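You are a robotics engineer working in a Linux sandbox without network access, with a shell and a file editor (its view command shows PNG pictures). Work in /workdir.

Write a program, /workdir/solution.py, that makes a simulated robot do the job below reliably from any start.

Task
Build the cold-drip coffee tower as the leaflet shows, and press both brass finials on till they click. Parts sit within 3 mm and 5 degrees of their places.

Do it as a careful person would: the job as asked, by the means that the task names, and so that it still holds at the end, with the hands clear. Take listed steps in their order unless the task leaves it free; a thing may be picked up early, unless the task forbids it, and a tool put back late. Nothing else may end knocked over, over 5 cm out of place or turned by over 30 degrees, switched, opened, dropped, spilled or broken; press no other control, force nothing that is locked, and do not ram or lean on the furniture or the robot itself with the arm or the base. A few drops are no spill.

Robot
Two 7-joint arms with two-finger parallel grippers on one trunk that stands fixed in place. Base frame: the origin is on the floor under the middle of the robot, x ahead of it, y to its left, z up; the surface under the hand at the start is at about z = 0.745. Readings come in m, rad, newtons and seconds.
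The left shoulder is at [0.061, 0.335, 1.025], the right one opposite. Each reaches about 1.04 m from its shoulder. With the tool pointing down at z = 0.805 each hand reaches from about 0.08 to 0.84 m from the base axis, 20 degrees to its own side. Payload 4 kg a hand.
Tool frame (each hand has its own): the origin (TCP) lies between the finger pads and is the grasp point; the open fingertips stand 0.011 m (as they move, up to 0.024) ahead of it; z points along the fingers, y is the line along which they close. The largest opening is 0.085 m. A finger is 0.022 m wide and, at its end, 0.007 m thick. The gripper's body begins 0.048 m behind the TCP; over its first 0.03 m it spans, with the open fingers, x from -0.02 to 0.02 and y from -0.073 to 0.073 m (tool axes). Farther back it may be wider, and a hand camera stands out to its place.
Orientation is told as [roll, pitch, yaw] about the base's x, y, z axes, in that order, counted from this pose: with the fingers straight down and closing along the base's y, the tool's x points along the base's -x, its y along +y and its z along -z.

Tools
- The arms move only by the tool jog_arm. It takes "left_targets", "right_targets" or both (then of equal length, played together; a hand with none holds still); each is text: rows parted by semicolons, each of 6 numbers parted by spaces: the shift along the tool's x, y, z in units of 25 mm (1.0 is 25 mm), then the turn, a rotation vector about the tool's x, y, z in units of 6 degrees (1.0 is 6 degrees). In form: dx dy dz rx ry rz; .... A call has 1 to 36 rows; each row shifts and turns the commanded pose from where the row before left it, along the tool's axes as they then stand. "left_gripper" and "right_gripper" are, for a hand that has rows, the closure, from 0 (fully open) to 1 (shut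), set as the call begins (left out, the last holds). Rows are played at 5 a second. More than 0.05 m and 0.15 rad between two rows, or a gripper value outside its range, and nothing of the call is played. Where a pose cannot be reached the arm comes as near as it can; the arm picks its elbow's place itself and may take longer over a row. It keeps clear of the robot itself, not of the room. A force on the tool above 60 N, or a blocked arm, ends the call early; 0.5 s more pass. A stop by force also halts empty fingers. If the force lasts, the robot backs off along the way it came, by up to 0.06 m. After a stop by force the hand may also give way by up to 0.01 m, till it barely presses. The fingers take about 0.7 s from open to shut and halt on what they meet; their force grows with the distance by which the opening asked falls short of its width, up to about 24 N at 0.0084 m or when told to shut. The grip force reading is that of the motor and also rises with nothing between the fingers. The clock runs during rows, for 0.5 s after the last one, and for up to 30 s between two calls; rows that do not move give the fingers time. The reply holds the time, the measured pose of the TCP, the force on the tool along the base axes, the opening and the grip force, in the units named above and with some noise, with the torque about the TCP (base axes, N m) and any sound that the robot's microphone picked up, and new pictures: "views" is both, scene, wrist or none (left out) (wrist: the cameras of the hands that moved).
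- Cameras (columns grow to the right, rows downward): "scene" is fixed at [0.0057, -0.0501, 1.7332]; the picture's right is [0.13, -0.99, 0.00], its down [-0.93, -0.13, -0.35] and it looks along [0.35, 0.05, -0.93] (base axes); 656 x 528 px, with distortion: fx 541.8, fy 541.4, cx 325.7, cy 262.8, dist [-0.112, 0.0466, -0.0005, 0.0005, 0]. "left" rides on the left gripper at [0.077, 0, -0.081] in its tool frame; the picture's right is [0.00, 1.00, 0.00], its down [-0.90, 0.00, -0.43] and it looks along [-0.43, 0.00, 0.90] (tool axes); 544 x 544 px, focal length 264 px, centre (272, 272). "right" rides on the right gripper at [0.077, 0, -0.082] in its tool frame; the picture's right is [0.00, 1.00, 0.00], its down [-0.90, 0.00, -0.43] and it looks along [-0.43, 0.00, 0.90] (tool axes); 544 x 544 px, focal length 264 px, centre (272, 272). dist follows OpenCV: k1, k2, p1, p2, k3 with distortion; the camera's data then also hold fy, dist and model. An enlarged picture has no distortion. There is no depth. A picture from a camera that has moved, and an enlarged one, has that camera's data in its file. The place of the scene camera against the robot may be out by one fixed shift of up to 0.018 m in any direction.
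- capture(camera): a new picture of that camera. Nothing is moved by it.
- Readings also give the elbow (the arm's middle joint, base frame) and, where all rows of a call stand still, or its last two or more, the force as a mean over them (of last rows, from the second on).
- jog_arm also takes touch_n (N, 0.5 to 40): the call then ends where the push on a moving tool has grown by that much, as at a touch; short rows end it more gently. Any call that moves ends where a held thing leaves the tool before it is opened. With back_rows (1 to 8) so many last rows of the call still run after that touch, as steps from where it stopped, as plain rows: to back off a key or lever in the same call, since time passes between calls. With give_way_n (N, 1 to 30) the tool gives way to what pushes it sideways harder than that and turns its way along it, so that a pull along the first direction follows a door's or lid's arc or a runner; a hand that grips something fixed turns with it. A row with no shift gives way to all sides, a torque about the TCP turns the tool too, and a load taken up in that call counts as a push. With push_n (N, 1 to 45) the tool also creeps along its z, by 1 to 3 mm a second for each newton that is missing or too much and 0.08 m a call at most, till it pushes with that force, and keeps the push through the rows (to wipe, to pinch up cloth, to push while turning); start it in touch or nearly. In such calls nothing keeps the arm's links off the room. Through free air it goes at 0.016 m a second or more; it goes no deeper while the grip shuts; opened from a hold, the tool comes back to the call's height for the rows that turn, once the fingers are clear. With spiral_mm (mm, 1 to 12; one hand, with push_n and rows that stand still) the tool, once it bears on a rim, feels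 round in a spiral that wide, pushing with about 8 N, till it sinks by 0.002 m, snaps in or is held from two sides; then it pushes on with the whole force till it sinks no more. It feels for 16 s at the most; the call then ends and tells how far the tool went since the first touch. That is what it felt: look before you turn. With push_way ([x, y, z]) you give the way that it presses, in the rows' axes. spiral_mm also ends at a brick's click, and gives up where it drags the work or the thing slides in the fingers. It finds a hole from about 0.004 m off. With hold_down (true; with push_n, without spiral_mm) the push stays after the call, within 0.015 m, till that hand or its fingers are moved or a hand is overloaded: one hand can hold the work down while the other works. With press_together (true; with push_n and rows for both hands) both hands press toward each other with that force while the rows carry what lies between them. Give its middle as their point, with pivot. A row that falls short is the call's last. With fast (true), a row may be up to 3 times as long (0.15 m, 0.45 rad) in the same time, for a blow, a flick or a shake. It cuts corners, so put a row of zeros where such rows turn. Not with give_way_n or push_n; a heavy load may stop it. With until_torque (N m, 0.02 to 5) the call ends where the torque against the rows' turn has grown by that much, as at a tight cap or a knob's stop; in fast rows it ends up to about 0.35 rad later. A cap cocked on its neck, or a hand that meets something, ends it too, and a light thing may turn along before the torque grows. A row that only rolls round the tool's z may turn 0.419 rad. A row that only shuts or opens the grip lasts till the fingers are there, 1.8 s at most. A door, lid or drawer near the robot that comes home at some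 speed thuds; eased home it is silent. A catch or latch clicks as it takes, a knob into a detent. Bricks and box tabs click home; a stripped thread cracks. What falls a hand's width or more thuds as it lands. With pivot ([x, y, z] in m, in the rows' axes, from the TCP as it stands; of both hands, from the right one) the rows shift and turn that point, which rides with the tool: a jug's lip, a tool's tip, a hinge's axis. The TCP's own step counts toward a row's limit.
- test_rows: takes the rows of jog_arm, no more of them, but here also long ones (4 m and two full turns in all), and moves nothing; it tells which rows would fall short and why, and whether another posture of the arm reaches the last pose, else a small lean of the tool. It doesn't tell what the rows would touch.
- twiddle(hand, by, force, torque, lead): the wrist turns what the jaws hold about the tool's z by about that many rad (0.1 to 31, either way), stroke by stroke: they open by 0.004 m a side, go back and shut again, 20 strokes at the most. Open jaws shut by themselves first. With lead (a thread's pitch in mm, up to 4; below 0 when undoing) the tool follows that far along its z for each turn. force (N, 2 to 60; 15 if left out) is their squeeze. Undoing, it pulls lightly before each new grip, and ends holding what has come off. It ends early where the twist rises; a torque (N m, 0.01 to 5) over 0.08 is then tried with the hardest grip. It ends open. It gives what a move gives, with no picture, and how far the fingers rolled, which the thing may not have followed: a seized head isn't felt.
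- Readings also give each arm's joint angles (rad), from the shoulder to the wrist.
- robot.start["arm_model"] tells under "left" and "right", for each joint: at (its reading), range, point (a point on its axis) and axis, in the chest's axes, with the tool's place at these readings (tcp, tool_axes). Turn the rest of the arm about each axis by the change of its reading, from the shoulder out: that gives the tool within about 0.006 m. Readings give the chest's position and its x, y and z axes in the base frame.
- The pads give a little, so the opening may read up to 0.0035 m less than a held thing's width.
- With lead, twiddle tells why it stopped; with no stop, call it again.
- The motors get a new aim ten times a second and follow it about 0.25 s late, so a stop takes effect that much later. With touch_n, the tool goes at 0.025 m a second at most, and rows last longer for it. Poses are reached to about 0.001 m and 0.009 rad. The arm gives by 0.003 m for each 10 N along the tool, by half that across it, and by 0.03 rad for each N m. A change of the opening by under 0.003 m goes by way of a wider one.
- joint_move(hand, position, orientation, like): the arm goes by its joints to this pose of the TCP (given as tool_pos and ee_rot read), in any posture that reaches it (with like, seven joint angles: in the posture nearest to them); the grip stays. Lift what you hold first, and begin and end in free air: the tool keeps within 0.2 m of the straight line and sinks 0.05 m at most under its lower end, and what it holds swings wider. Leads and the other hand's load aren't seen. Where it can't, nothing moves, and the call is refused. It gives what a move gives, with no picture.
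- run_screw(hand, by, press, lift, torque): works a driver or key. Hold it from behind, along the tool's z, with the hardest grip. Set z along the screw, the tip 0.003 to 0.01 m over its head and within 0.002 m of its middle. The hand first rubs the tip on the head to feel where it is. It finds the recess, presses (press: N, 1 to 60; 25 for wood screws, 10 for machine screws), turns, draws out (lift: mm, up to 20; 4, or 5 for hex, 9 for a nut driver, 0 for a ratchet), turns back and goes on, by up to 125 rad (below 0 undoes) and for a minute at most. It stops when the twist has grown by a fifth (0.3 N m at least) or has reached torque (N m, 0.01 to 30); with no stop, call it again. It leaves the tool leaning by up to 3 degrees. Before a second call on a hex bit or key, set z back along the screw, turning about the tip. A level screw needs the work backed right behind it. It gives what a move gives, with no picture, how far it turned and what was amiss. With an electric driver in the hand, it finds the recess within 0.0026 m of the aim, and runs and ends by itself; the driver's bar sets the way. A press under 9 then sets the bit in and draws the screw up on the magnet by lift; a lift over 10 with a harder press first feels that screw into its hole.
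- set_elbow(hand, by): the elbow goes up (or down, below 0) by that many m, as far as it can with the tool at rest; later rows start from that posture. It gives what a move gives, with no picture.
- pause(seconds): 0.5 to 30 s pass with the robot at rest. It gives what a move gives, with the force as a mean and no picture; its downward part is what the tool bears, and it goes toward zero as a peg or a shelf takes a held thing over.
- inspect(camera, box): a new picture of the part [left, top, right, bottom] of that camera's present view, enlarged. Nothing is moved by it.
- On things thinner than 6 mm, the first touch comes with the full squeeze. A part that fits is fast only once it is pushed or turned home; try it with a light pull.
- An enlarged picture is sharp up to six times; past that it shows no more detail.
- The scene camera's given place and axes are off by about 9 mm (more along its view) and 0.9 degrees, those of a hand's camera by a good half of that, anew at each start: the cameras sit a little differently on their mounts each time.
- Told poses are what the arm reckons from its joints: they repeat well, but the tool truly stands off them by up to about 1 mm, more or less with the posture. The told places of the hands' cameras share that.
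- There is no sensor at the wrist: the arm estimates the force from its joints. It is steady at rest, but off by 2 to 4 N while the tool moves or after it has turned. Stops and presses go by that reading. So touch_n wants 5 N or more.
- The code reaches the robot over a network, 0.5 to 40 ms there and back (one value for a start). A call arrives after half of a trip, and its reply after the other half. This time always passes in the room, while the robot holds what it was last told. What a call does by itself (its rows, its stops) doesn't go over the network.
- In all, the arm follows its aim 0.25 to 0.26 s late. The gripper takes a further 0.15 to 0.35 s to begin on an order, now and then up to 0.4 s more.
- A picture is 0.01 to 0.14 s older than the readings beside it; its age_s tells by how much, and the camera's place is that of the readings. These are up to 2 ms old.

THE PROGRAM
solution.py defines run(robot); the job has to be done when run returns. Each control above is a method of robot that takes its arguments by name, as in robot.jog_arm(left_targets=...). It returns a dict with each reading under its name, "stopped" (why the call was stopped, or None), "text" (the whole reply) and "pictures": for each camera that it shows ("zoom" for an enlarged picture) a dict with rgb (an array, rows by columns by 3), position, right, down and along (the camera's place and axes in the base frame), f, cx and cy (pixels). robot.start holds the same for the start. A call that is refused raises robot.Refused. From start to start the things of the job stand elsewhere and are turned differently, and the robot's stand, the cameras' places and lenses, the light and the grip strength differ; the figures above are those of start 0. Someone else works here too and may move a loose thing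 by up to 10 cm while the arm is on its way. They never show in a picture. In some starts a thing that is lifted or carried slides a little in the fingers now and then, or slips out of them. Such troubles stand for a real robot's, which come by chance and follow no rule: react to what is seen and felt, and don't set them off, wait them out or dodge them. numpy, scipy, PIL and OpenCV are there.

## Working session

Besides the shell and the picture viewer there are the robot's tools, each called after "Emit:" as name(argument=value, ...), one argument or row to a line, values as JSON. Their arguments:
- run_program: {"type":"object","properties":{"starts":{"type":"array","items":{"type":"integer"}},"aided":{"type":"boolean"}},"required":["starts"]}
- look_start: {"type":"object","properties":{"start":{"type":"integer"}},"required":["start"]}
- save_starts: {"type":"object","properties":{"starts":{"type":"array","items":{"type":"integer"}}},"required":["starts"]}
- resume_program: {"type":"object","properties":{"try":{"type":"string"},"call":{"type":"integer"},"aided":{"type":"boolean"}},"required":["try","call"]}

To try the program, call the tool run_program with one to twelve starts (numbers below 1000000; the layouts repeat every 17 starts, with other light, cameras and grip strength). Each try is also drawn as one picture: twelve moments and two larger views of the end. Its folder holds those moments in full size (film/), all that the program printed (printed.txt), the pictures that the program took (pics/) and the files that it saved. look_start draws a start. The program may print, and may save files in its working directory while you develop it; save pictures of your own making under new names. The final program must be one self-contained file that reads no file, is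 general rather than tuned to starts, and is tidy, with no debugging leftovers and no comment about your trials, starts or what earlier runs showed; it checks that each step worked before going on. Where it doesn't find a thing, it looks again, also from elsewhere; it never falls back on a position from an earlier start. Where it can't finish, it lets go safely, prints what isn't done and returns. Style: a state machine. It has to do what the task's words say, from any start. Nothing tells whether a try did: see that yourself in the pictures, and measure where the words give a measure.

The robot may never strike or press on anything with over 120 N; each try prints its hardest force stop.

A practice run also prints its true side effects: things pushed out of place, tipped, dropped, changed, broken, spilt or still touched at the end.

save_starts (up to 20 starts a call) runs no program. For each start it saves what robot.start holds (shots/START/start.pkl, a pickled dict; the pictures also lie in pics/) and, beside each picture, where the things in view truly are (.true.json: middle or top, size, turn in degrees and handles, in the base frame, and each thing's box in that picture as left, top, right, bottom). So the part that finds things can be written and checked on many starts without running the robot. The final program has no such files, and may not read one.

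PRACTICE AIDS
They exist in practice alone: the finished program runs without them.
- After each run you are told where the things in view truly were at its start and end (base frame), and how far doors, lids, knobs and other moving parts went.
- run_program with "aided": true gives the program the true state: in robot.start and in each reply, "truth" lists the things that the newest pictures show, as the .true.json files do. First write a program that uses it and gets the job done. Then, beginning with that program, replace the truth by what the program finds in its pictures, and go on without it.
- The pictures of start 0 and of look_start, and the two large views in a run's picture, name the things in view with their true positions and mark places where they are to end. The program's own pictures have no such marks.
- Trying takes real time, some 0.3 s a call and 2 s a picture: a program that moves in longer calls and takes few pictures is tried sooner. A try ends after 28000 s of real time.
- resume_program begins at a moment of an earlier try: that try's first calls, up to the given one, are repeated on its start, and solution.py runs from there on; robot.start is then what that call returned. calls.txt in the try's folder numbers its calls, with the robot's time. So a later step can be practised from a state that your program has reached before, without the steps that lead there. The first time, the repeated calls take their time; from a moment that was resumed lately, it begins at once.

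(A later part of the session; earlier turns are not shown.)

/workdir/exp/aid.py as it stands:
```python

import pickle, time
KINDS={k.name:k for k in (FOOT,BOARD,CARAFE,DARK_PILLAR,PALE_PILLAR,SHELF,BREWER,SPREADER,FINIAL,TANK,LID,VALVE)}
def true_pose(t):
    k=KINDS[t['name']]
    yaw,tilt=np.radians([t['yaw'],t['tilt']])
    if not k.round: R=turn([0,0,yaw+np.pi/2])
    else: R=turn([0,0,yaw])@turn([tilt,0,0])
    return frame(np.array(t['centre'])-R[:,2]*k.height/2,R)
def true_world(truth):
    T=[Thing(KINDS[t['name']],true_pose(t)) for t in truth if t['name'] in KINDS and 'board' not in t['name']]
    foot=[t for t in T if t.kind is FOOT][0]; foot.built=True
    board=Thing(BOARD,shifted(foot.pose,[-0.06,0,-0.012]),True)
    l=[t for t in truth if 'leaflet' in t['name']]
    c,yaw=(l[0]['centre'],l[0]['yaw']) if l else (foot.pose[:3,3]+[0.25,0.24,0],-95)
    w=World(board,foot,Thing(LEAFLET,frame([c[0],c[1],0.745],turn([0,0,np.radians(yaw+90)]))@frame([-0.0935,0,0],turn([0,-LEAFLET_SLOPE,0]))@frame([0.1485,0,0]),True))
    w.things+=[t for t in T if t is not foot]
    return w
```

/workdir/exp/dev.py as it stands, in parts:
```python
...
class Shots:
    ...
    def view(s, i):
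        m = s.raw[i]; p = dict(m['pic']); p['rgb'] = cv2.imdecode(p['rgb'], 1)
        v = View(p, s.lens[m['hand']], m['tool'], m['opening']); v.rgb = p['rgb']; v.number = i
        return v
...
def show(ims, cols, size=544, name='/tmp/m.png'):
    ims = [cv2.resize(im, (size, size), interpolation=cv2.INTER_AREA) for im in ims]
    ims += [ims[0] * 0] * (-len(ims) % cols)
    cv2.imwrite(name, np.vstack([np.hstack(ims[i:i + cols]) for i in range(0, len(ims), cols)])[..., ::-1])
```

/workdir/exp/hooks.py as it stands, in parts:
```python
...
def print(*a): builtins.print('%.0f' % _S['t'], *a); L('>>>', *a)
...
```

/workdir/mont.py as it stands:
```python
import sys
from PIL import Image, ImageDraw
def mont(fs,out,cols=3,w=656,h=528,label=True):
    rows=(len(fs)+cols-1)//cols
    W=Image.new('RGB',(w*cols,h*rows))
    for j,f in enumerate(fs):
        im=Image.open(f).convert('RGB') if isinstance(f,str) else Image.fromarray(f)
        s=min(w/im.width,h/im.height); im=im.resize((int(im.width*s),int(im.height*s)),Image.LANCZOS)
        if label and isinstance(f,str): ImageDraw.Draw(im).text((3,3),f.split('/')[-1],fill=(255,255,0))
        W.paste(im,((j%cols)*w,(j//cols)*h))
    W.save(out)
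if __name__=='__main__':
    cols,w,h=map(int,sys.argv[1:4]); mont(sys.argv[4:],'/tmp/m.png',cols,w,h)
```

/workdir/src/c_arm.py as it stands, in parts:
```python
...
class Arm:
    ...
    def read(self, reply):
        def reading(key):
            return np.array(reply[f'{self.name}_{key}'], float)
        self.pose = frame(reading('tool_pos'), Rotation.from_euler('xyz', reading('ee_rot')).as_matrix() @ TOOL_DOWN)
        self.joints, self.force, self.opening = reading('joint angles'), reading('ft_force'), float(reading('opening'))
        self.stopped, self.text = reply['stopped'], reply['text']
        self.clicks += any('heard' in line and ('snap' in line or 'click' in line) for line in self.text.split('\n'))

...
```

```bash
cd /workdir && cat src/d_views.py src/e_detect.py
```

```text
# ---------------------------------------------------------------- pictures and model fitting

def nudge(values):
    """A pose from three shifts and a rotation vector."""
    return frame(values[:3], turn(values[3:6]))


def blocked(solids, points, eye):
    """Which of the points a solid hides from the eye."""
    hidden = np.zeros(len(points), bool)
    if not len(points):
        return hidden
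    middle = points.mean(0)
    extent = np.linalg.norm(points - middle, axis=1).max()
    sight = middle + np.linspace(0, 1, 12)[:, None] * (eye - middle)
    for solid in solids:
        if solid.distance(sight).min() > extent + np.linalg.norm(eye - middle) / 20:
            continue
        start = (points - solid.pose[:3, 3]) @ solid.pose[:3, :3]
        ray = (eye - points) @ solid.pose[:3, :3] + 1e-9
        half = np.array(solid.half) - 0.0004
        flats = half if len(half) == 3 else half[[0, 0, 1]]
        ends = (np.array([-flats, flats])[:, None] - start) / ray
        enter, leave = ends.min(0).max(1), ends.max(0).min(1)
        if len(half) == 2:
            a, b = (ray[:, :2] ** 2).sum(1), (ray[:, :2] * start[:, :2]).sum(1)
            root = np.sqrt(np.maximum(b * b - a * ((start[:, :2] ** 2).sum(1) - half[0] ** 2), 0))
            enter, leave = np.maximum(enter, (-b - root) / a), np.minimum(leave, (-b + root) / a)
        hidden |= (leave > np.maximum(enter, 0) + 1e-6) & (enter < 1)
    return hidden


def ring(at, radius, height, spacing):
    """Points round a level circle, and their outward directions."""
    angles = np.linspace(0, 2 * np.pi, max(8, int(2 * np.pi * radius / spacing)), endpoint=False)
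    outward = np.column_stack([np.cos(angles), np.sin(angles), 0 * angles])
    return np.array([*at, height]) + radius * outward, outward


def stations(a, b, spacing):
    count = max(1, round(np.linalg.norm(b - a) / spacing))
    return a + (np.arange(count)[:, None] + 0.5) / count * (b - a)


def lathe_edges(lathe, eye, spacing):
    """The rims that face the eye, and the two contour lines of each wall."""
    corners, glass = lathe.profile, lathe.colour == 'glass'
    runs = unit(np.diff(corners, axis=0))
    closed = np.allclose(corners[0], corners[-1])
    for i, (radius, height) in enumerate(corners[:len(corners) - closed]):
        faces = [runs[j] for j in (i - 1, i) if (0 <= j or closed) and j < len(runs)]
        if radius == 0 or (len(faces) == 2 and faces[0] @ faces[1] > 0.9):
            continue
        points, outward = ring(lathe.at, radius, height, spacing)
        facing = [((dz * outward - dr * UP) * (eye - points)).sum(1) > 0 for dr, dz in faces]
        convex = faces[0][0] * faces[-1][1] - faces[0][1] * faces[-1][0] >= 0
        seen = (np.any if convex else np.all)(facing, 0) | glass
        yield points[seen], np.cross(UP, outward[seen])
    offset = eye[:2] - lathe.at
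    for a, b, (dr, dz) in zip(corners, corners[1:], runs):
        cosine = (a[0] + dr / dz * (eye[2] - a[1])) / (np.hypot(*offset) + 1e-9) if dz > 0 else 2
        for side in (-1, 1) if abs(cosine) < 1 else ():
            angle = np.arctan2(offset[1], offset[0]) + side * np.arccos(cosine)
            ends = [np.array([lathe.at[0] + r * np.cos(angle), lathe.at[1] + r * np.sin(angle), z]) for r, z in (a, b)]
            points = stations(*ends, spacing)
            yield points, np.tile(unit(ends[1] - ends[0]), (len(points), 1))


def slab_edges(slab, eye, spacing):
    facing = np.column_stack([eye < slab.spans[:, 0], eye > slab.spans[:, 1]])
    for along, first, second in itertools.product(range(3), range(2), range(2)):
        i, j = (along + 1) % 3, (along + 2) % 3
        if facing[i, first] or facing[j, second]:
            ends = np.zeros((2, 3))
            ends[:, along], ends[:, i], ends[:, j] = slab.spans[along], slab.spans[i, first], slab.spans[j, second]
            points = stations(*ends, spacing)
            yield points, np.tile(np.eye(3)[along], (len(points), 1))


def outline(kind, eye, spacing):
    """Points on the edges of a kind that show from the eye, with their directions; all in the part's frame."""
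    edges = [edge for lathe in kind.lathes for edge in lathe_edges(lathe, eye, spacing)]
    edges += [edge for slab in kind.slabs for edge in slab_edges(slab, eye, spacing)]
    for x, y, height, radius in kind.holes:
        if (eye[2] - height) * (height - kind.height / 2) > 0:
            points, outward = ring((x, y), radius, height, spacing / 2)
            edges.append((points, np.cross(UP, outward)))
    points, directions = (np.concatenate(column) for column in zip(*edges))
    seen = ~blocked(kind.opaque, points, eye)
    return points[seen], directions[seen]


def group_outline(members, eye, spacing):
    """The same for several things, whose poses and the eye are given in one frame; they may hide each other."""
    edges = []
    for thing in members:
        points, directions = outline(thing.kind, place(inverse(thing.pose), eye), spacing)
        points = place(thing.pose, points)
        seen = ~blocked([solid for other in members if other is not thing for solid in other.opaque()], points, eye)
        edges.append((points[seen], directions[seen] @ thing.pose[:3, :3].T))
    return tuple(np.concatenate(column) for column in zip(*edges))


class Lens:
    """What is learnt about a hand camera: how it really sits on its mount, and how it renders the board's colour."""

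    def __init__(self):
        self.seat = np.eye(4)
        self.tint = np.array([4.8, 0.145, 0.225])


class View:
    """A picture of a hand camera, as lightness and two colour channels (red - green, green - blue, all in logs)."""

    def __init__(self, picture, lens, tool, opening):
        axes = np.column_stack([picture['right'], picture['down'], picture['along']])
        self.told, self.lens, self.tool = frame(picture['position'], turn(turn_of(axes))), lens, tool
        self.drift = np.eye(4)
        self.f, self.centre = picture['f'], np.array([picture['cx'], picture['cy']]) - 0.5
        logs = np.log(cv2.GaussianBlur(np.asarray(picture['rgb'], np.float32), (0, 0), 0.9) + 12)
        self.image = cv2.transform(logs, np.array([[0.3, 0.5, 0.2], [1, -1, 0], [0, 1, -1]], np.float32))
        self.noise = float(np.median(np.linalg.norm(self.image[:, 2:] - self.image[:, :-2], axis=2))) / 2
        self.free = np.ones(self.image.shape[:2], np.uint8)
        for solid in hand_boxes(opening):
            seen = place(inverse(self.pose) @ tool @ solid.pose, cube(0, np.array(solid.half) + 0.002))
            seen[:, 2] = np.maximum(seen[:, 2], 0.01)
            cv2.fillConvexPoly(self.free, cv2.convexHull(self.pixels(seen).astype(np.int32)), 0)

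    def unmasked(self):
        """The same view with the hand not blanked out."""
        twin = copy.copy(self)
        twin.free = np.ones_like(self.free)
        return twin

    @property
    def pose(self):
        return self.drift @ self.told @ self.lens.seat

    def pixels(self, seen):
        """Pixels of points that are given in the camera's frame."""
        return self.f * seen[..., :2] / np.maximum(seen[..., 2:], 1e-3) + self.centre

    def project(self, points):
        return self.pixels(place(inverse(self.pose), points))

    def shows(self, pixels):
        column, row = np.rint(np.moveaxis(pixels, -1, 0)).astype(int)
        height, width = self.free.shape
        inside = (column > 2) & (column < width - 3) & (row > 2) & (row < height - 3)
        return inside & (self.free[row.clip(0, height - 1), column.clip(0, width - 1)] > 0)

    def edges(self, model, relative, spacing, blockers):
        """The visible edge points of a kind, or of a list of things, at this pose in the camera's frame.

        Also gives their pixels and their normals in the picture.
        """
        trace = outline if isinstance(model, Kind) else group_outline
        points, directions = trace(model, inverse(relative)[:3, 3], spacing)
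        seen = place(relative, points)
        pixels = self.pixels(seen)
        run = (self.pixels(seen + 1e-4 * directions @ relative[:3, :3].T) - pixels) * seen[:, 2:] / self.f / 1e-4
        keep = self.shows(pixels) & (np.linalg.norm(run, axis=1) > 0.25)
        keep[keep] = ~blocked(blockers, place(self.pose, seen[keep]), self.pose[:3, 3])
        return points[keep], pixels[keep], unit(run[keep]) @ [[0, 1], [-1, 0]]

    def crossings(self, pixels, normals, span):
        """Offsets (pixels) and strengths (0 to 1) of the clearest edges along each normal."""
        steps = np.arange(-span - 2, span + 3.0)
        grid = (pixels[:, None, None] + steps[:, None, None] * normals[:, None, None] +
                np.arange(-4, 5, 2.0)[:, None] * (normals @ [[0, 1], [-1, 0]])[:, None, None]).astype(np.float32)
        profile = cv2.remap(self.image, grid.reshape(len(pixels), -1, 2), None, cv2.INTER_LINEAR,
                            borderMode=cv2.BORDER_REPLICATE).reshape(*grid.shape[:3], 3).mean(2)
        slope = np.linalg.norm(profile[:, 2:] - profile[:, :-2], axis=2) / 2
        before, peak, after = slope[:, :-2], slope[:, 1:-1], slope[:, 2:]
        offsets = steps[2:-2] + (before - after) / np.minimum(2 * (before + after - 2 * peak), -1e-9)
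        excess = np.maximum(peak - 0.8 * self.noise, 0)
        strengths = np.where((peak >= before) & (peak > after), excess / (excess + 1.5 * self.noise + 0.002), 0)
        best = np.argsort(-strengths, axis=1)[:, :5]
        return np.take_along_axis(offsets, best, 1), np.take_along_axis(strengths, best, 1)


def fit(model, views, relative, spread, reaches, blockers=(), start=None):
    """Fits parameters so that the model's edges fall on edges in the views.

    relative(parameters, view) is the part's pose in that camera's frame; spread says how far each parameter
    may lie from zero. Gives the parameters and the support: the share of the edges that were found in place.
    """
    spread = np.asarray(spread, float)
    values = np.zeros(len(spread)) if start is None else np.array(start, float)
    spacing, support = np.clip(model.radius / 12, 0.001, 0.004) if isinstance(model, Kind) else 0.003, 0.0
    for reach in reaches:
        rows = []
        for view in views:
            points, pixels, normals = view.edges(model, relative(values, view), spacing, blockers)
            if len(points) < 5:
                continue
            scale = place(relative(values, view), points)[:, 2:] / view.f
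            rates = [((view.pixels(place(relative(values + step, view), points)) - pixels) * normals).sum(1) / 1e-5
                     for step in 1e-5 * np.eye(len(values))]
            offsets, strengths = view.crossings(pixels, normals, int(2.5 * reach / scale.mean()) + 3)
            rows.append((np.column_stack(rates) * scale, offsets * scale, strengths, np.maximum(reach, 0.8 * scale)))
        if not rows:
            return values, 0.0
        rates, offsets, strengths, width = (np.concatenate(column) for column in zip(*rows))
        change = np.zeros(len(values))
        for _ in range(6):
            pull = strengths ** 2 * np.exp(-0.5 * ((offsets - (rates @ change)[:, None]) / width) ** 2)
            total = pull.sum(1)
            weighted = rates.T * (total / (total + 0.15) / width[:, 0] ** 2 / 8)
            change = np.linalg.solve(weighted @ rates + np.diag(spread ** -2.0),
                                     weighted @ ((pull * offsets).sum(1) / (total + 1e-9)) - values / spread ** 2)
        values = values + change
        miss = (offsets - (rates @ change)[:, None]) / np.maximum(width, 0.0005)
        support = float((strengths * np.exp(-0.5 * miss ** 2)).max(1).mean())
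    return values, support


# ---------------------------------------------------------------- finding things

@functools.cache
def facets(kind):
    """Points spread over a kind's opaque faces, clear of their rims: places, normals times areas, colours."""
    spacing, faces = np.clip(kind.extent / 14, 0.002, 0.03), []
    for slab in kind.slabs:
        grid = [stations(low, high, spacing)[:, 0] for low, high in slab.spans[:2, :, None]]
        points = np.array([(x, y, slab.spans[2, 1]) for x, y in itertools.product(*grid)])
        faces.append((points, np.tile(UP * spacing ** 2, (len(points), 1)), [slab.colour] * len(points)))
    for lathe in kind.lathes:
        for a, b in zip(lathe.profile, lathe.profile[1:]) if lathe.colour != 'glass' else ():
            bands = stations(a, b, spacing)
            for radius, height in bands:
                points, outward = ring(lathe.at, radius, height, spacing)
                normals = ((b - a)[1] * outward - (b - a)[0] * UP) / len(bands) * 2 * np.pi * radius / len(points)
                under_glass = a[0] > b[0] and any(other.colour == 'glass' for other in kind.lathes)
                faces.append((points, normals, ['grey' if under_glass else lathe.colour] * len(points)))
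    points, normals, colours = (np.concatenate(column) for column in zip(*faces))
    keep = np.ones(len(points), bool)
    for x, y, height, radius in kind.holes:
        away = np.linalg.norm(points - (x, y, height), axis=1)
        colours = np.where((colours == 'brass') & (away < 0.004), 'bore', colours)
        keep &= (away > radius + 0.001) | (colours == 'bore')
    return points[keep], normals[keep], colours[keep]


def patches(kind, eye):
    """The facets that show from the eye (in the part's frame): places, apparent areas, colours."""
    points, normals, colours = facets(kind)
    rays = unit(eye - points)
    areas = (normals * rays).sum(1)
    seen = areas > 0.3 * np.linalg.norm(normals, axis=1)
    seen[seen] = ~blocked(kind.opaque, points[seen], eye)
    return points[seen], areas[seen], colours[seen]


# Ranges of lightness, red - green and green - blue against the board's colour, and how softly they end.
COLOURS = {'teal': ((-9, 9), (-9, -0.32), (-0.35, 0)), 'brass': ((-9, 9), (0.05, 0.3), (0.28, 9)),
           'walnut': ((-9, -0.15), (0.055, 0.3), (-0.17, 0.07)), 'maple': ((-9, 0), (0.05, 0.13), (0.08, 0.2)),
           'beige': ((-9, 9), (-0.02, 0.02), (-0.04, 0.04)), 'black': ((-9, -0.45), (-0.18, -0.04), (-0.28, -0.1)),
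           'grey': ((-9, 9), (-0.14, -0.05), (-0.26, -0.11)), 'bore': ((-9, -0.6), (0.32, 9), (-9, 9))}
SOFTNESS = (0.25, 0.045, 0.08)
DIRECTIONS, EDGE_MARKS, COLOUR_MARKS = 6, 40, 12


def likeness(values, colour):
    beyond = [np.maximum(low - channel, channel - high) / softness
              for channel, (low, high), softness in zip(np.moveaxis(values, -1, 0), COLOURS[colour], SOFTNESS)]
    return np.clip(1 - np.maximum.reduce(beyond), 0, 1).astype(np.float32)


def spread_out(layer, width):
    """Lets each value reach about this many pixels to all sides, fading."""
    widened = layer
    for reach, share in ((0.5, 1.0), (1.0, 0.75), (1.6, 0.35)):
        size = 2 * round(reach * width) + 1
        widened = np.maximum(widened, share * cv2.dilate(layer, cv2.getStructuringElement(cv2.MORPH_ELLIPSE, (size, size))))
    return widened


def sharp_edges(view):
    """For each direction of the normal, the strength (0 to 1) of the sharp edges in the view."""
    right, down = (cv2.Sobel(view.image, cv2.CV_32F, *order, scale=1 / 8) for order in ((1, 0), (0, 1)))
    normals = [(np.cos(angle), np.sin(angle)) for angle in np.arange(DIRECTIONS) * np.pi / DIRECTIONS]

    def moved(layer, x, y):
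        return cv2.warpAffine(layer, np.array([[1, 0, x], [0, 1, y]]), layer.shape[1::-1], borderMode=cv2.BORDER_REPLICATE)
    slopes = []
    for x, y in normals:
        slope = float(x) * right + float(y) * down
        slopes.append(np.linalg.norm(slope + moved(slope, -2 * y, 2 * x) + moved(slope, 2 * y, -2 * x), axis=2) / 3)
    steepest, layers = np.max(slopes, 0), []
    for slope, (x, y) in zip(slopes, normals):
        crest = (slope >= moved(slope, x, y)) & (slope >= moved(slope, -x, -y)) & (slope > 0.85 * steepest)
        excess = np.maximum(slope - np.minimum(moved(slope, 3 * x, 3 * y), moved(slope, -3 * x, -3 * y)) - view.noise, 0)
        layers.append((crest * excess / (excess + 1.5 * view.noise + 0.003)).astype(np.float32))
    return layers


class Clues:
    """A view laid out for quick look-up: what speaks for an edge of each direction and for each colour.

    What the known things account for speaks neither for nor against anything.
    """

    def __init__(self, view, blur, known=()):
        self.view = view
        shown, unexplained = view.free.copy(), np.ones_like(view.free)
        for thing in known:
            if thing.kind.round or thing.kind is LEAFLET:
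                cv2.fillConvexPoly(shown, cv2.convexHull(view.project(place(thing.pose, thing.kind.skin)).clip(-3e3, 3e3).astype(np.int32)), 0)
        if known:
            column, row = np.rint(view.edges(known, inverse(view.pose), 0.0015, ())[1]).astype(int).T
            unexplained[row, column] = 0
        unexplained = cv2.erode(shown & unexplained, np.ones((7, 7), np.uint8))
        edges = [layer * unexplained for layer in sharp_edges(view)]
        self.unrest = cv2.integral((np.max(edges, 0) > 0.4).astype(np.uint8))
        width = blur * view.f / max(view.pose[2, 3] - 0.76, 0.1)
        layers = [np.dstack([(spread_out(layer, width) - 0.3) * unexplained, unexplained]) for layer in edges]
        for colour in COLOURS:
            alike = shown * likeness(view.image - view.lens.tint, colour)
            layers.append(np.dstack([(spread_out(alike, width / 2) - 0.7) * shown, shown]))
        self.stack = np.vstack([(100 * layer).astype(np.int8) for layer in layers])

    def restless(self, point, radius):
        """The length of the unexplained edges within a radius of the point."""
        seen = place(inverse(self.view.pose), point)
        scale = self.view.f / seen[2]
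        (left, top), (right, bottom) = np.clip(self.view.pixels(seen) + np.array([[-1], [1]]) * radius * scale,
                                               0, self.view.free.shape[::-1]).astype(int)
        table = self.unrest
        return (table[bottom, right] - table[top, right] - table[bottom, left] + table[top, left]) / scale


def evenly(weights, count):
    return np.searchsorted(np.cumsum(weights), (np.arange(count) + 0.5) / count * np.sum(weights))


@functools.cache
def sketches(kind):
    """Edge marks, their directions, colour marks and their layers, about the middle, for views every 10 degrees off the axis."""
    rows, count = [], EDGE_MARKS * (1 if kind.round else 3)
    for angle in np.radians(np.arange(0, 181, 10)).clip(0.03, np.pi - 0.03) if kind.round else [0.0]:
        ray = np.array([np.sin(angle), 0, np.cos(angle)])
        eye = kind.middle + ray * (0.38 if kind.round else 5.0)
        points, directions = outline(kind, eye, kind.extent / 40)
        marks = evenly(np.linalg.norm(np.cross(directions, ray), axis=1) ** 2 + 1e-6, count)
        spots, areas, colours = patches(kind, eye)
        if not len(spots):
            spots, areas, colours = facets(kind)[0], np.ones(len(facets(kind)[0])), facets(kind)[2]
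        shares = {colour: areas[colours == colour].sum() for colour in set(colours)}
        picks = evenly(areas / np.array([shares[colour] for colour in colours]) ** 0.6, COLOUR_MARKS)
        rows.append((np.vstack([points[marks], spots[picks]]) - kind.middle, directions[marks],
                     [DIRECTIONS + list(COLOURS).index(colour) for colour in colours[picks]]))
    return [np.array(column) for column in zip(*rows)]


def scan(kind, turns, middles, clues):
    """Scores for the kind with each of the turns (axes) and its middle at each of the points."""
    totals = np.zeros((2, len(middles), len(turns)))
    for clue in clues:
        view, (height, _) = clue.view, clue.view.free.shape
        camera, frames, which = inverse(view.pose), turns, np.zeros(len(turns), int)
        ray = unit(view.pose[:3, 3] - middles.mean(0))
        if kind.round:
            axis = turns[:, :, 2]
            side = unit(np.cross(axis, ray + 1e-6))
            frames = np.stack([np.cross(side, axis), side, axis], 2)
            which = np.rint(np.arccos(np.clip(axis @ ray, -1, 1)) / (10 * DEG)).astype(int)
        marks, directions, colours = (column[which] for column in sketches(kind))
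        frames = (camera[:3, :3] @ frames).transpose(0, 2, 1)
        marks, directions, centres = marks @ frames, directions @ frames, place(camera, middles)
        sight = marks[:, :directions.shape[1]] + centres.mean(0)
        run = directions[..., :2] - sight[..., :2] * directions[..., 2:] / sight[..., 2:]
        layers = np.hstack([np.rint(np.arctan2(run[..., 0], -run[..., 1]) * DIRECTIONS / np.pi) % DIRECTIONS, colours])
        x, y, z = centres.T.astype(np.float32)[:, :, None] + marks.reshape(-1, 3).T.astype(np.float32)[:, None]
        z = np.float32(view.f) / np.maximum(z, 0.02)
        x, y = x * z + np.float32(view.centre[0]), y * z + np.float32(view.centre[1])
        x[(y < 0) | (y > height - 1)] = -9
        values = cv2.remap(clue.stack, x, y + (height * layers.ravel()).astype(np.float32), None, cv2.INTER_NEAREST)
        weights = np.r_[np.full(directions.shape[1], 0.65 / directions.shape[1]), np.full(COLOUR_MARKS, 0.35 / COLOUR_MARKS)]
        sums = values.reshape(-1, 2 * len(weights)).astype(np.float32) @ np.kron(weights[:, None], np.eye(2)).astype(np.float32)
        totals += sums.T.reshape(totals.shape)
    return totals[0] / (totals[1] + 50)


def posed(kind, middle, axes):
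    return frame(middle - axes @ kind.middle, axes)


def rest_turns(kind, tilt):
    """The turns at which a kind can rest with this tilt, close enough for a scan, and the height of its middle."""
    tipped = turn((0, tilt * DEG, 0))
    count = 1 if kind.round and tilt in (0, 180) else int(np.clip(kind.extent / 0.0015, 12, 60))
    turns = [turn(UP * angle) @ tipped for angle in np.arange(count) / count * np.pi * (2 if kind.round else 1)]
    return np.array(turns), -((kind.skin - kind.middle) @ tipped[2]).min()


def best_views(point, views, count):
    """Of the views that show the point: the nearest, and those that differ most from the ones chosen."""
    rest = [view for view in views if place(inverse(view.pose), point)[2] > 0 and view.shows(view.project(point))]
    chosen = []

    def worth(view):
        ray = view.pose[:3, 3] - point
        novelty = min([angle_between(ray, other.pose[:3, 3] - point) for other in chosen] + [0.5])
        return (novelty + 0.15) * np.sqrt(view.f) / np.linalg.norm(ray)
    while rest and len(chosen) < count:
        chosen.append(max(rest, key=worth))
        rest.remove(chosen[-1])
    return chosen


def refit(thing, views, blockers, shift, swing, reaches):
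    """Moves the thing onto its edges in the views; shift and swing say how freely, along and about x, y and z."""
    middle, axes = thing.middle(), thing.pose[:3, :3]

    def pose(values):
        return posed(thing.kind, middle + values[:3], turn(values[3:]) @ axes)
    values, _ = fit(thing.kind, views, lambda values, view: inverse(view.pose) @ pose(values),
                    np.r_[np.broadcast_to(shift, 3), np.broadcast_to(swing, 3)], reaches, blockers)
    thing.pose = pose(values)


@dataclass
class Verdict:
    """How well the views bear out a thing: the shares of its edges and colours that show, and the edge length in view."""
    edges: float
    colours: float
    length: float
    exposure: float

    @property
    def merit(self):
        """Above zero if the thing is borne out."""
        return self.edges - 0.36 - 0.2 * (1 - self.colours) - 0.4 * max(0.0, 0.6 - self.colours) - max(0.0, 0.4 - self.exposure)


def judge(thing, views, blockers, tolerance=0.0006):
    kind, spacing = thing.kind, np.clip(thing.kind.radius / 12, 0.001, 0.004)
    found, whole, tally = [np.zeros(0)], 1e-9, {}
    for view in views:
        relative = inverse(view.pose) @ thing.pose
        eye = inverse(relative)[:3, 3]
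        _, pixels, normals = view.edges(kind, relative, spacing, blockers)
        whole += len(outline(kind, eye, spacing)[0])
        if len(pixels):
            width = max(1.0, tolerance * view.f / np.linalg.norm(eye - kind.middle))
            offsets, strengths = view.crossings(pixels, normals, int(2 * width) + 3)
            found.append((strengths * np.exp(-0.5 * (offsets / width) ** 2)).max(1))
        points, areas, colours = patches(kind, eye)
        points = place(thing.pose, points)
        pixels = view.project(points)
        seen = view.shows(pixels)
        seen[seen] = ~blocked(blockers, points[seen], view.pose[:3, 3])
        for colour in set(colours[seen]):
            these = seen & (colours == colour)
            column, row = np.rint(pixels[these]).astype(int).T
            alike = likeness(view.image[row, column] - view.lens.tint, colour)
            tally[colour] = tally.get(colour, 0) + np.array([alike @ areas[these], areas[these].sum()])
    found = np.concatenate(found)
    hits, areas = np.array([*tally.values(), (0.5e-6, 1e-6)]).T
    return Verdict(found.sum() / max(len(found), 1), hits / areas @ areas ** 0.4 / (areas ** 0.4).sum(),
                   len(found) * spacing / max(len(views), 1), len(found) / whole)
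```

```bash
cd /workdir && cat src/g_search.py exp/hooks.py exp/dev.py
```

```text
# ---------------------------------------------------------------- searching the table

TABLE_HEIGHT = 0.745
TILE, CELL = 0.042, 0.006


def grid(x, y, step):
    """Points that fill the two ranges, at no height yet."""
    return np.array([(a, b, 0.0) for a in np.arange(x[0], x[1] + 1e-6, step) for b in np.arange(y[0], y[1] + 1e-6, step)])


def peaks(kind, finds, count, apart):
    """Things at the best of the finds (score, middle, axes) that lie apart from each other."""
    things = []
    for _, middle, axes in sorted(finds, key=lambda find: -find[0]):
        if len(things) < count and all(np.linalg.norm(middle - thing.middle()) > apart or
                                       angle_between(axes[:, 2], thing.pose[:3, 2]) > 0.6 for thing in things):
            things.append(Thing(kind, posed(kind, middle, axes)))
    return things


def find_fixture(kind, turns, middles, views, clues):
    """The best match of a large thing that stands on a known level and turns about the vertical alone."""
    scores = np.vstack([scan(kind, turns, part, clues) for part in np.array_split(middles, len(middles) // 400 + 1)])
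    things = peaks(kind, zip(scores.max(1), middles, turns[scores.argmax(1)]), 5, 0.025)
    for thing in things:
        refit(thing, views, (), (0.02, 0.02, 0.002), (0.002, 0.002, 0.15), (0.008, 0.005, 0.003, 0.002))
    verdicts = [judge(thing, views, (), 0.003) for thing in things]
    return max(zip(things, verdicts), key=lambda pair: pair[1].edges + 0.3 * pair[1].colours)


def find_fixtures(views):
    """A world that holds the foot, the board under it and the leaflet."""
    clues = [Clues(view, 0.01) for view in views]
    yaws = np.array([turn(UP * angle * DEG) for angle in range(-32, 33, 4)])
    middles = grid((0.3, 0.85), (-0.35, 0.35), 0.008) + UP * (TABLE_HEIGHT + 0.012) + FOOT.middle
    foot, on_foot = find_fixture(FOOT, yaws, middles, views, clues)
    board = Thing(BOARD, foot.pose @ frame((-0.06, 0, -0.012)))
    refit(board, views, foot.opaque(), (0.02, 0.02, 0.001), (0.001, 0.001, 0.05), (0.008, 0.005, 0.003, 0.002))
    middles = grid((0.1, 0.5), (-0.55, 0.55), 0.01) + (*foot.pose[:2, 3], TABLE_HEIGHT + 0.1485 * np.sin(LEAFLET_SLOPE))
    leaflet, on_leaflet = find_fixture(LEAFLET, yaws @ turn((0, -LEAFLET_SLOPE, 0)), middles, views, clues)
    if min(on_foot.merit, on_leaflet.merit) < 0:
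        raise Setback('the foot and the leaflet are not both in sight')
    return World(board, foot, leaflet)


def calibrate(lens, views, world):
    """Finds from views of the foot how the camera is turned about the fingers; gives the foot's pose as they show it."""
    level = frame((*world.foot.pose[:2, 3], TABLE_HEIGHT + 0.012), turn(UP * turn_of(world.foot.pose[:3, :3])))
    fingers = frame(place(inverse(views[0].told @ lens.seat) @ views[0].tool, (0.011, 0, 0)))

    def seat(values):
        return lens.seat @ fingers @ frame(axes=turn(values[6:])) @ inverse(fingers)
    values, support = fit(FOOT, views, lambda values, view: inverse(view.told @ seat(values)) @ level @ nudge(values),
                          [0.01, 0.01, 0.0005, 1e-4, 1e-4, 0.03] + [0.008] * 3, (0.012, 0.008, 0.005, 0.003, 0.002, 0.001))
    lens.seat = seat(values)
    points = place(world.board.pose, grid((-0.14, 0.14), (-0.34, 0.34), 0.01) + UP * 0.012)
    shown = [(view, np.rint(pixels[view.shows(pixels)]).astype(int)) for view in views for pixels in [view.project(points)]]
    lens.tint = np.median(np.vstack([view.image[pixels[:, 1], pixels[:, 0]] for view, pixels in shown]), 0)
    return level @ nudge(values), support


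def anchor(view, things, blockers=(), reaches=(0.004, 0.003, 0.002, 0.001, 0.0006), spread=(0.0012,) * 3 + (0.005,) * 3):
    """Takes up the arm's small error at this posture, so that the things stand in the view where they are known to."""
    camera = view.pose
    about = frame(camera[:3, 3])

    def drift(values):
        return about @ nudge(values) @ inverse(about)
    values, support = fit(things, [view], lambda values, _: inverse(drift(values) @ camera), spread, reaches, blockers)
    view.drift = drift(values) @ view.drift
    return support


def ground(world, points):
    """The height of the table, the board or the foot under each point."""
    heights = np.full(len(points), world.board.pose[2, 3])
    for thing in (world.board, world.foot):
        spans = thing.kind.slabs[0].spans
        inside = (np.abs(place(inverse(thing.pose), points)[:, :2]) < spans[:2, 1]).all(1)
        heights[inside] = thing.pose[2, 3] + spans[2, 1]
    return heights


def candidates(world, kind, tiles, clues, count):
    """The likeliest poses at which a part of this kind rests in one of the tiles."""
    cells, finds = grid(*[((CELL - TILE) / 2, (TILE - CELL) / 2)] * 2, CELL), []
    for tilt in RESTS[kind]:
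        turns, height = rest_turns(kind, tilt)
        for tile in tiles:
            middles = tile + cells
            middles[:, 2] = ground(world, middles) + height
            views = best_views(middles.mean(0), list(clues), 4)
            unrest = sorted(clues[view].restless(middles.mean(0), kind.extent + TILE / 2) for view in views)
            if unrest and unrest[len(unrest) // 2] > 4 * kind.extent:
                scores = scan(kind, turns, middles, [clues[view] for view in views])
                cell, which = np.unravel_index(scores.argmax(), scores.shape)
                finds.append((scores.max(), middles[cell], turns[which]))
    return peaks(kind, finds, count, 0.02)


def overlap(thing, solids):
    """How deep the thing would stand in the solids."""
    kind = thing.kind
    points = place(thing.pose, np.vstack([kind.middle + share * (kind.skin - kind.middle) for share in (1, 0.6, 0.2)]))
    return -clearance(solids, points[None], np.zeros(len(points)))[0]


def settle(world, thing, views, instead=None):
    """Fits a loose thing to the views; gives its merit there, less a charge for reaching into other things."""
    views, blockers = best_views(thing.middle(), views, 5), world.opaque([thing, instead])
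    refit(thing, views, blockers, 0.005, 0.12, (0.004, 0.002, 0.001, 0.0007))
    depth = overlap(thing, world.solids([thing, instead]))
    return judge(thing, views, blockers, 0.0008).merit - 25 * max(depth - 0.002, 0)


def polish(world, thing, views):
    """The same; a thing that seems to reach into another is also tried leaning on it."""
    solids = world.solids([thing])
    tries = [(settle(world, thing, views), thing)]
    if overlap(thing, solids) > 0.002:
        for heading in np.arange(8) * np.pi / 4:
            lean = min(0.3, 0.009 / thing.kind.extent)
            axes = turn(lean * np.array([np.cos(heading), np.sin(heading), 0])) @ thing.pose[:3, :3]
            leaning = Thing(thing.kind, posed(thing.kind, thing.middle() + UP * 0.006, axes))
            if overlap(leaning, solids) < 0.004:
                tries.append((settle(world, leaning, views, thing), leaning))
    merit, best = max(tries, key=lambda pair: pair[0])
    thing.pose = best.pose
    return merit


def search(world, kinds, views, tiles):
    """Looks in the tiles for one thing of each of the kinds; gives the set that the views bear out best."""
    clues, offers = {view: Clues(view, 0.004, world.things) for view in views}, {}
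    for kind in dict.fromkeys(kinds):
        things = candidates(world, kind, tiles, clues, 4 + 4 * kinds.count(kind))
        offers[kind] = [(merit, thing) for thing in things for merit in [settle(world, thing, views)] if merit > 0 and
                        not any(other.kind is kind and np.linalg.norm(other.middle() - thing.middle()) < 0.009 for other in world.things)]
    choices = [(0.0, [])]
    for kind in kinds:
        choices += [(total + 0.1 + merit, things + [thing]) for total, things in choices for merit, thing in offers[kind]
                    if all(max(overlap(thing, other.solids()), overlap(other, thing.solids())) < 0.005 for other in things)]
        choices = sorted(choices, key=lambda choice: -choice[0])[:12]
    return choices[0][1]


def aligned(kind, pose, like):
    """The same pose of a part, told by those of its equivalent axes that are nearest to like."""
    axes = pose[:3, :3]
    if kind.round:
        return frame(pose[:3, 3], swung(like[:3, :3], axes[:, 2]))
    halves = [np.diag(signs) for signs in ((1, 1, 1), (-1, -1, 1), (1, -1, -1), (-1, 1, -1))]
    return posed(kind, place(pose, kind.middle), max((axes @ half for half in halves), key=lambda a: np.trace(a.T @ like[:3, :3])))


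def offset(kind, pose, other):
    """How far a part's middle lies from where it would be at the other pose, and by what angle it is turned."""
    pose = aligned(kind, pose, other)
    return place(pose, kind.middle) - place(other, kind.middle), gap(pose, other)[1]


def stock_level(world, thing):
    """The height at which the board's pegs, supports or stand hold the thing, or None if they do not hold it."""
    for kind, at in STOCK:
        home = place(world.board.pose, at)
        if kind is thing.kind and np.linalg.norm(thing.pose[:3, 3] - home) < 0.008 and thing.pose[2, 2] > 0.99:
            return home[2]
    return None


def rest(world, thing):
    """Sets a thing that is close to a resting pose exactly into it; False if it leans on something."""
    kind, axis, level = thing.kind, thing.pose[:3, 2], stock_level(world, thing)
    tilt = angle_between(axis, UP)
    nearest = min(RESTS[kind], key=lambda rest: abs(rest * DEG - tilt)) * DEG if level is None else 0.0
    if level is None and abs(nearest - tilt) > max(3 * DEG, 0.0035 / kind.extent):
        return False
    upright = np.sin(nearest) * unit(axis * (1, 1, 0)) + np.cos(nearest) * UP
    thing.pose = posed(kind, thing.middle(), swung(thing.pose[:3, :3], upright))
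    skin = place(thing.pose, kind.skin)
    lift = (ground(world, skin) - skin[:, 2]).max() if level is None else level - thing.pose[2, 3]
    if abs(lift) < 0.005 or level is not None:
        thing.pose = shifted(thing.pose, UP * lift)
    return True


def pinpoint(world, thing, views):
    """Fits a thing as far as its rest leaves it free; gives the verdict on it."""
    blockers, steady = world.opaque([thing]), rest(world, thing)
    refit(thing, views, blockers, (0.004, 0.004, 0.0002 if steady else 0.002), (0.001, 0.001, 0.1) if steady else 0.05,
          (0.003, 0.002, 0.001, 0.0006))
    return judge(thing, views, blockers, 0.0008)


def identify(world, thing, views):
    """Tries every way in which the thing may rest at its place, and keeps the best; gives its merit."""
    rivals = []
    if stock_level(world, thing) is None:
        clues = {view: Clues(view, 0.003, [other for other in world.things if other is not thing]) for view in views}
        tiles = grid((-TILE / 2, TILE / 2), (-TILE / 2, TILE / 2), TILE) + thing.middle()
        rivals = [(settle(world, rival, views, thing) - 0.01, rival) for rival in candidates(world, thing.kind, tiles, clues, 6)]
        rivals = [(merit, rival) for merit, rival in rivals if merit > 0]
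    best = max([(settle(world, thing, views), thing)] + rivals, key=lambda pair: pair[0])[1]
    thing.pose = aligned(thing.kind, best.pose, thing.pose)
    return polish(world, thing, views) if stock_level(world, thing) is None else pinpoint(world, thing, views).merit


def stays(world, thing, views):
    """Whether a loose thing is still where it was; one that the views hardly show is taken to be."""
    before = thing.pose
    verdict = pinpoint(world, thing, best_views(thing.middle(), views, 4))
    if verdict.exposure < 0.45 or verdict.merit < 0:
        thing.pose = before
    return verdict.exposure < 0.45 or verdict.merit > -0.06


def misfit(world, thing, views):
    """How far a built part is from its place, as a share of what is allowed, and the pose at which it shows."""
    views, blockers, tries = best_views(thing.middle(), views, 4), world.opaque([thing]), []
    for raised in (0, 0.005, 0.012):
        trial = Thing(thing.kind, shifted(thing.pose, UP * raised))
        refit(trial, views, blockers, (0.002, 0.002, 0.002), 0.04, (0.002, 0.0012, 0.0008, 0.0005))
        tries.append((judge(trial, views, blockers).merit + (0 if raised else 0.04), trial))
    merit, trial = max(tries, key=lambda pair: pair[0])
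    shift, angle = offset(thing.kind, trial.pose, thing.pose)
    share = max(np.linalg.norm(shift[:2]) / 0.003, shift[2] / 0.003, angle / max(4 * DEG, 0.002 / thing.kind.extent))
    return (share if merit > -0.05 else np.inf), trial.pose


# ======== dev hooks
import pickle, time, traceback, builtins
_log = open('log.txt', 'w', buffering=1)
_S = dict(t=0.0, truth={}, shots=[], job=None, n=0)
np.set_printoptions(precision=1, suppress=True, linewidth=200)
KINDS = {k.name: k for k in (FOOT, BOARD, LEAFLET, CARAFE, DARK_PILLAR, PALE_PILLAR, SHELF, BREWER, SPREADER, FINIAL, TANK, LID, VALVE)}
def L(*a): builtins.print('%5.0f' % _S['t'], *a, file=_log)
def print(*a): builtins.print('%.0f' % _S['t'], *a); L('>>>', *a)
class _Proxy:
    def __init__(s, r): s._r = r; s.start = r.start; s.Refused = r.Refused
    def __getattr__(s, n):
        f = getattr(s._r, n)
        def g(**k):
            r = f(**k); _S['t'] = r.get('time_s', _S['t']); _S['n'] += 1; _S['last'] = r
            if n == 'inspect': _S['truth'] = r.get('truth') or []
            if r.get('stopped') and 'as much as was asked' not in str(r['stopped']): L('   STOP', n, r['stopped'][:150])
            for l in r['text'].split('\n'):
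                if l.startswith('heard'): L('   ', l)
            return r
        return g
def _terr(kind, pose):
    c = [t for t in _S['truth'] if t['name'] == kind.name]
    if not c: return ''
    m = place(pose, kind.middle); t = min(c, key=lambda t: np.linalg.norm(t['centre'] - m))
    return 'err %s tilt %.0f/%.0f' % ((m - t['centre']) * 1000, np.degrees(np.arccos(np.clip(pose[2, 2], -1, 1))), t['tilt'])
def _wrap(cls, name, after):
    f = getattr(cls, name) if cls else globals()[name]
    @functools.wraps(f)
    def g(*a, **k):
        t0 = time.process_time(); r = f(*a, **k); after(r, time.process_time() - t0, *a, **k); return r
    setattr(cls, name, g) if cls else globals().__setitem__(name, g)
def _state(name):
    f = getattr(Job, name)
    def g(self, *a):
        _S['job'] = self; _S['state'] = name
        if name not in ('overlook', 'approach', 'take', 'carry', 'seat', 'release', 'check', 'plan'): L(name.upper(), 'call', _S['n'])
        return f(self, *a)
    setattr(Job, name, g)
for _n in 'wake orient survey plan overlook approach take carry put_back seat press release check verify recover finish'.split(): _state(_n)
def _shot(view, dt, hand, points=None):
    p = dict(_S['last']['pictures']['zoom']); p['rgb'] = cv2.imencode('.png', p['rgb'])[1]
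    w = hand.world
    view.number = len(_S['shots'])
    _S['shots'].append(dict(pic=p, hand=hand.arm.name, tool=hand.arm.pose, joints=hand.arm.joints, opening=hand.arm.opening, state=_S['state'], t=_S['t'], truth=_S['truth'],
        seat=hand.lens.seat, tint=hand.lens.tint, hold=hand.hold, load=w.things.index(hand.load) if hand.load else None,
        things=[(t.kind.name, t.pose, t.built) for t in w.things] if w else None,
        target=w.things.index(_S['job'].transfer.thing) if w and _S['job'].transfer and _S['job'].transfer.thing in w.things else None,
        goal=(_S['job'].transfer.goal.pose, _S['job'].transfer.goal.depth) if _S['job'].transfer else None))
_wrap(Hand, 'shoot', _shot)
def _desc(t): return '%d/%d' % (np.degrees(np.arctan2(t[1, 2] + 1e-3 * t[1, 0], t[0, 2] + 1e-3 * t[0, 0])), np.degrees(np.arccos(np.clip(-t[2, 2], -1, 1))))
def _plan(r, dt, job):
    t = job.transfer
    if t and job.step: L('PLAN', STEPS.index(job.step), t.thing.kind.name, t.thing.middle().round(3).tolist(), t.hand.arm.name, t.grasp.attitude, 'cost %.1f' % t.cost, _desc(t.take), _desc(t.leave), 'bearers', len(job.bearers), 'cpu %.0f' % dt, 'call', _S['n'])
_wrap(Job, 'plan', _plan)
_wrap(None, 'calibrate', lambda r, dt, *a: L('  calibrate %.2f' % r[1], r[0][:3, 3] * 1000))
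_wrap(None, 'identify', lambda r, dt, w, t, v: L('  identify #%d %.2f' % (v[-1].number, r), 'tilt %.0f' % np.degrees(np.arccos(np.clip(t.pose[2, 2], -1, 1)))))
_wrap(Job, 'confirm', lambda r, dt, j, v: L('  confirm', r, offset(j.transfer.thing.kind, j.transfer.thing.pose, j.transfer.source.pose)[0] * 1000, _terr(j.transfer.thing.kind, j.transfer.thing.pose)))
def _pin(r, dt, w, t, v):
    if _S['state'] in ('overlook', 'survey') and r.exposure > 0.45 and r.merit < 0.05: L('    weak', t.kind.name, [x.number for x in v], '%.2f %.2f %.2f' % (r.edges, r.colours, r.exposure))
_wrap(None, 'pinpoint', _pin)
_wrap(None, 'misfit', lambda r, dt, w, t, v: L('  misfit', t.kind.name, [x.number for x in v], '%.2f' % r[0], offset(t.kind, r[1], t.pose)[0] * 1000, '%.1f' % np.degrees(offset(t.kind, r[1], t.pose)[1]), _terr(t.kind, t.pose)))
_wrap(None, 'search', lambda r, dt, w, k, v, t: L('  search cpu %.0f' % dt, len(v), [x.name for x in k], [(x.kind.name, x.middle().round(3).tolist(), round(np.degrees(np.arccos(np.clip(x.pose[2, 2], -1, 1))))) for x in r]))
_wrap(Hand, 'face', lambda r, dt, h, *a: r or L('  no viewpoint', h.arm.name, a[:4]))
_wrap(Pilot, 'escape', lambda r, dt, h: L('  escape', h.arm.name))
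_g = Hand.gauge
def _gauge(h, berth, *a):
    before = h.arm.pose @ h.hold; r = _g(h, berth, *a); s, ang = offset(h.load.kind, h.load.pose, before)
    L('  gauge #%d slid' % (len(_S['shots']) - 1), s * 1000, '%.1f deg' % np.degrees(ang), 'drift', (place(berth.pose, h.load.kind.middle) - place(r @ inverse(h.arm.pose) @ h.load.pose, h.load.kind.middle)) * 1000, 'to go', (r[:3, 3] - h.arm.pose[:3, 3]) * 1000, _terr(h.load.kind, h.load.pose))
    _S['seated'] = r; return r
Hand.gauge = _gauge
_m = Arm.move
def _move(a, w, **k):
    r = _m(a, w, **k)
    if k.get('touch_n') == 6 and 'seated' in _S: L('  down', (a.pose[:3, 3] - _S['seated'][:3, 3]) * 1000, 'F', a.force, 'open %.1f' % (a.opening * 1000), '' if not r else 'NO TOUCH')
    elif not r: L('  move stopped', a.stopped[:100], a.force)
    return r
Arm.move = _move
def run(robot):
    try: Job(_Proxy(robot)).run()
    except Exception: L(traceback.format_exc()); raise
    finally:
        pickle.dump(_S['shots'], open('shots.pkl', 'wb')); L('END calls', _S['n'], 'shots', len(_S['shots']), 'cpu %.0f' % time.process_time())
import glob,sys,pickle,time
sys.path.insert(0,'/workdir')
for _f in sorted(glob.glob('/workdir/src/*.py'))+['/workdir/exp/aid.py']: exec(compile(open(_f).read(),_f,'exec'))
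from mont import mont
np.set_printoptions(precision=2,suppress=True,linewidth=200)
def load(p):
    d=pickle.load(open(p,'rb')); d['lens']={'left':Lens(),'right':Lens()}
    for m in d['meta']:
        m['pic']['rgb']=cv2.imdecode(m['pic']['rgb'],1)
        m['view']=View(m['pic'],d['lens'][m['hand']],m['tool'],m['opening']); m['view'].rgb=m['pic']['rgb']
    d['world']=true_world(d['truth'])
    return d
def overlay(view,items,up=1,gain=1.4,spacing=0.002,crop=None):
    im=cv2.resize(np.clip(view.rgb*gain,0,255).astype('u1'),None,fx=up,fy=up,interpolation=cv2.INTER_CUBIC)
    for kind,pose in items:
        _,px,_=view.edges(kind,inverse(view.pose)@pose,spacing,[])
        for u,v in px: cv2.circle(im,(int(((u+.5)*up-.5)*16),int(((v+.5)*up-.5)*16)),12,(255,0,255),-1,cv2.LINE_AA,4)
    return im
KINDS = {k.name: k for k in (FOOT, BOARD, LEAFLET, CARAFE, DARK_PILLAR, PALE_PILLAR, SHELF, BREWER, SPREADER, FINIAL, TANK, LID, VALVE)}
class Shots:
    def __init__(s, run):
        s.raw = pickle.load(open(sorted(glob.glob('/workdir/runs/%s*/shots.pkl' % run),key=len)[0], 'rb')); s.lens = {'left': Lens(), 'right': Lens()}
        for m in s.raw: s.lens[m['hand']].seat = m['seat']; s.lens[m['hand']].tint = m['tint']
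    def view(s, i):
        m = s.raw[i]; p = dict(m['pic']); p['rgb'] = cv2.imdecode(p['rgb'], 1)
        v = View(p, s.lens[m['hand']], m['tool'], m['opening']); v.rgb = p['rgb']; v.number = i
        return v
    def world(s, i):
        th = [Thing(KINDS[n], p.copy(), b) for n, p, b in s.raw[i]['things']]
        w = World(*th[:3]); w.things = th; return w
def show(ims, cols, size=544, name='/tmp/m.png'):
    ims = [cv2.resize(im, (size, size), interpolation=cv2.INTER_AREA) for im in ims]
    ims += [ims[0] * 0] * (-len(ims) % cols)
    cv2.imwrite(name, np.vstack([np.hstack(ims[i:i + cols]) for i in range(0, len(ims), cols)])[..., ::-1])
```

```bash
cd /workdir && grep -n "" runs/014_start17/log.txt | sed -n '/PLAN 11/,/PLAN 12/p' | cut -c1-200; ls runs/014_start17 runs/014_start17/film
```

```text
113:  768 PLAN 11 tall water tank [0.561, -0.092, 0.805] right (60.0, True) cost 3.0 104/60 104/60 bearers 1 cpu 4 call 416
114:  780   identify #87 0.35 tilt 0
115:  780   confirm True [ 0.6 -0.2  0.1] err [2.2 2.4 0.8] tilt 0/0
116:  786   identify #88 -0.04 tilt 0
117:  786 >>> Setback: the tall water tank is no longer where it was
118:  786 RECOVER call 428
119:  816   misfit brass finial [89, 90, 91, 92] 0.16 [-0.3 -0.3  0.5] 0.7 err [1.3 2.2 0.4] tilt 0/0
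120:  816   misfit brass finial [89, 90, 91, 92] 0.18 [-0.5 -0.2  0.6] 0.4 err [1.4 2.2 0.4] tilt 0/0
121:  816   misfit drip spreader [89, 90, 91, 92] 0.61 [-0.7 -1.7 -0.4] 0.9 err [2.4 3.2 1.9] tilt 0/0
122:  816   misfit carafe [89, 90, 91, 92] 0.28 [ 0.7 -0.2  0.1] 1.1 err [0.4 2.2 1.4] tilt 0/0
123:  816 SURVEY call 451
124:  856   search cpu 7 8 ['tall water tank'] [('tall water tank', [0.618, -0.075, 0.777], 91)]
125:  856 PLAN 11 tall water tank [0.618, -0.075, 0.775] left (82.5, False) cost 11.2 16/7 -120/82 bearers 1 cpu 6 call 490
126:  882   identify #102 0.38 tilt 90
127:  882   confirm True [ 0.5 -0.4  0.1] err [2.3 1.7 0.3] tilt 90/90
128:  889   identify #103 0.31 tilt 90
129:  889   confirm True [ 0.6 -0.4  0.1] err [2.3 1.7 0.3] tilt 90/90
130:  907   escape left
131:  921   gauge #104 slid [1.8 1.5 0.2] 0.9 deg drift [-1.7 -0.4  1.7] to go [ -0.6  -1.4 -49.7] err [ 2.5  2.8 -0.5] tilt 1/0
132:  924   gauge #105 slid [1.2 0.7 0.5] 0.2 deg drift [-1.7  0.1  1.3] to go [  0.8   0.9 -27.4] err [2.5 1.4 0.5] tilt 1/1
133:  933   down [0.2 0.9 0.6] F [ 0.9  0.7 -1.1] open 58.8 
134:  936   misfit tall water tank [106] 0.53 [1.4 0.8 0.3] 1.0 err [-0.6  1.2  1.4] tilt 0/0
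135:  936 PLAN 12 tank lid [0.439, -0.341, 0.767] right (7.5, True) cost 6.0 29/7 44/7 bearers 1 cpu 6 call 524
runs/014_start17:
calls.txt
film
film.png
log.txt
pics
printed.txt
shots.pkl
solution.py

runs/014_start17/film:
00_0s.png
01_41s.png
02_66s.png
03_131s.png
04_188s.png
05_236s.png
06_345s.png
07_428s.png
08_622s.png
09_872s.png
10_967s.png
11_1098s.png
```

```bash
cd /workdir && cat > /tmp/a.py <<'E'
exec(open('exp/dev.py').read())
S=Shots('014')
ims=[]
for i in range(84,92):
    v=S.view(i); print(i,S.raw[i]['state'],S.raw[i]['t'],S.raw[i]['hand'],[ (t['centre'],t['tilt']) for t in S.raw[i]['truth'] if 'tank'==t['name'][-4:]])
    ims.append(np.clip(v.rgb*1.3,0,255).astype('u1'))
show(ims,4,400)
E
python3 /tmp/a.py
```

```text
84 seat 756.3 right [([0.559, -0.095, 0.804], 0)]
85 check 767.6 right [([0.559, -0.095, 0.804], 0)]
86 overlook 779.6 right [([0.559, -0.095, 0.804], 0)]
87 overlook 779.6 right [([0.559, -0.095, 0.804], 0)]
88 approach 786.2 right [([0.616, -0.077, 0.775], 90)]
89 recover 801.5 left [([0.616, -0.077, 0.775], 90)]
90 recover 804.8 left [([0.616, -0.077, 0.775], 90)]
91 recover 812.8 right [([0.616, -0.077, 0.775], 90)]
```

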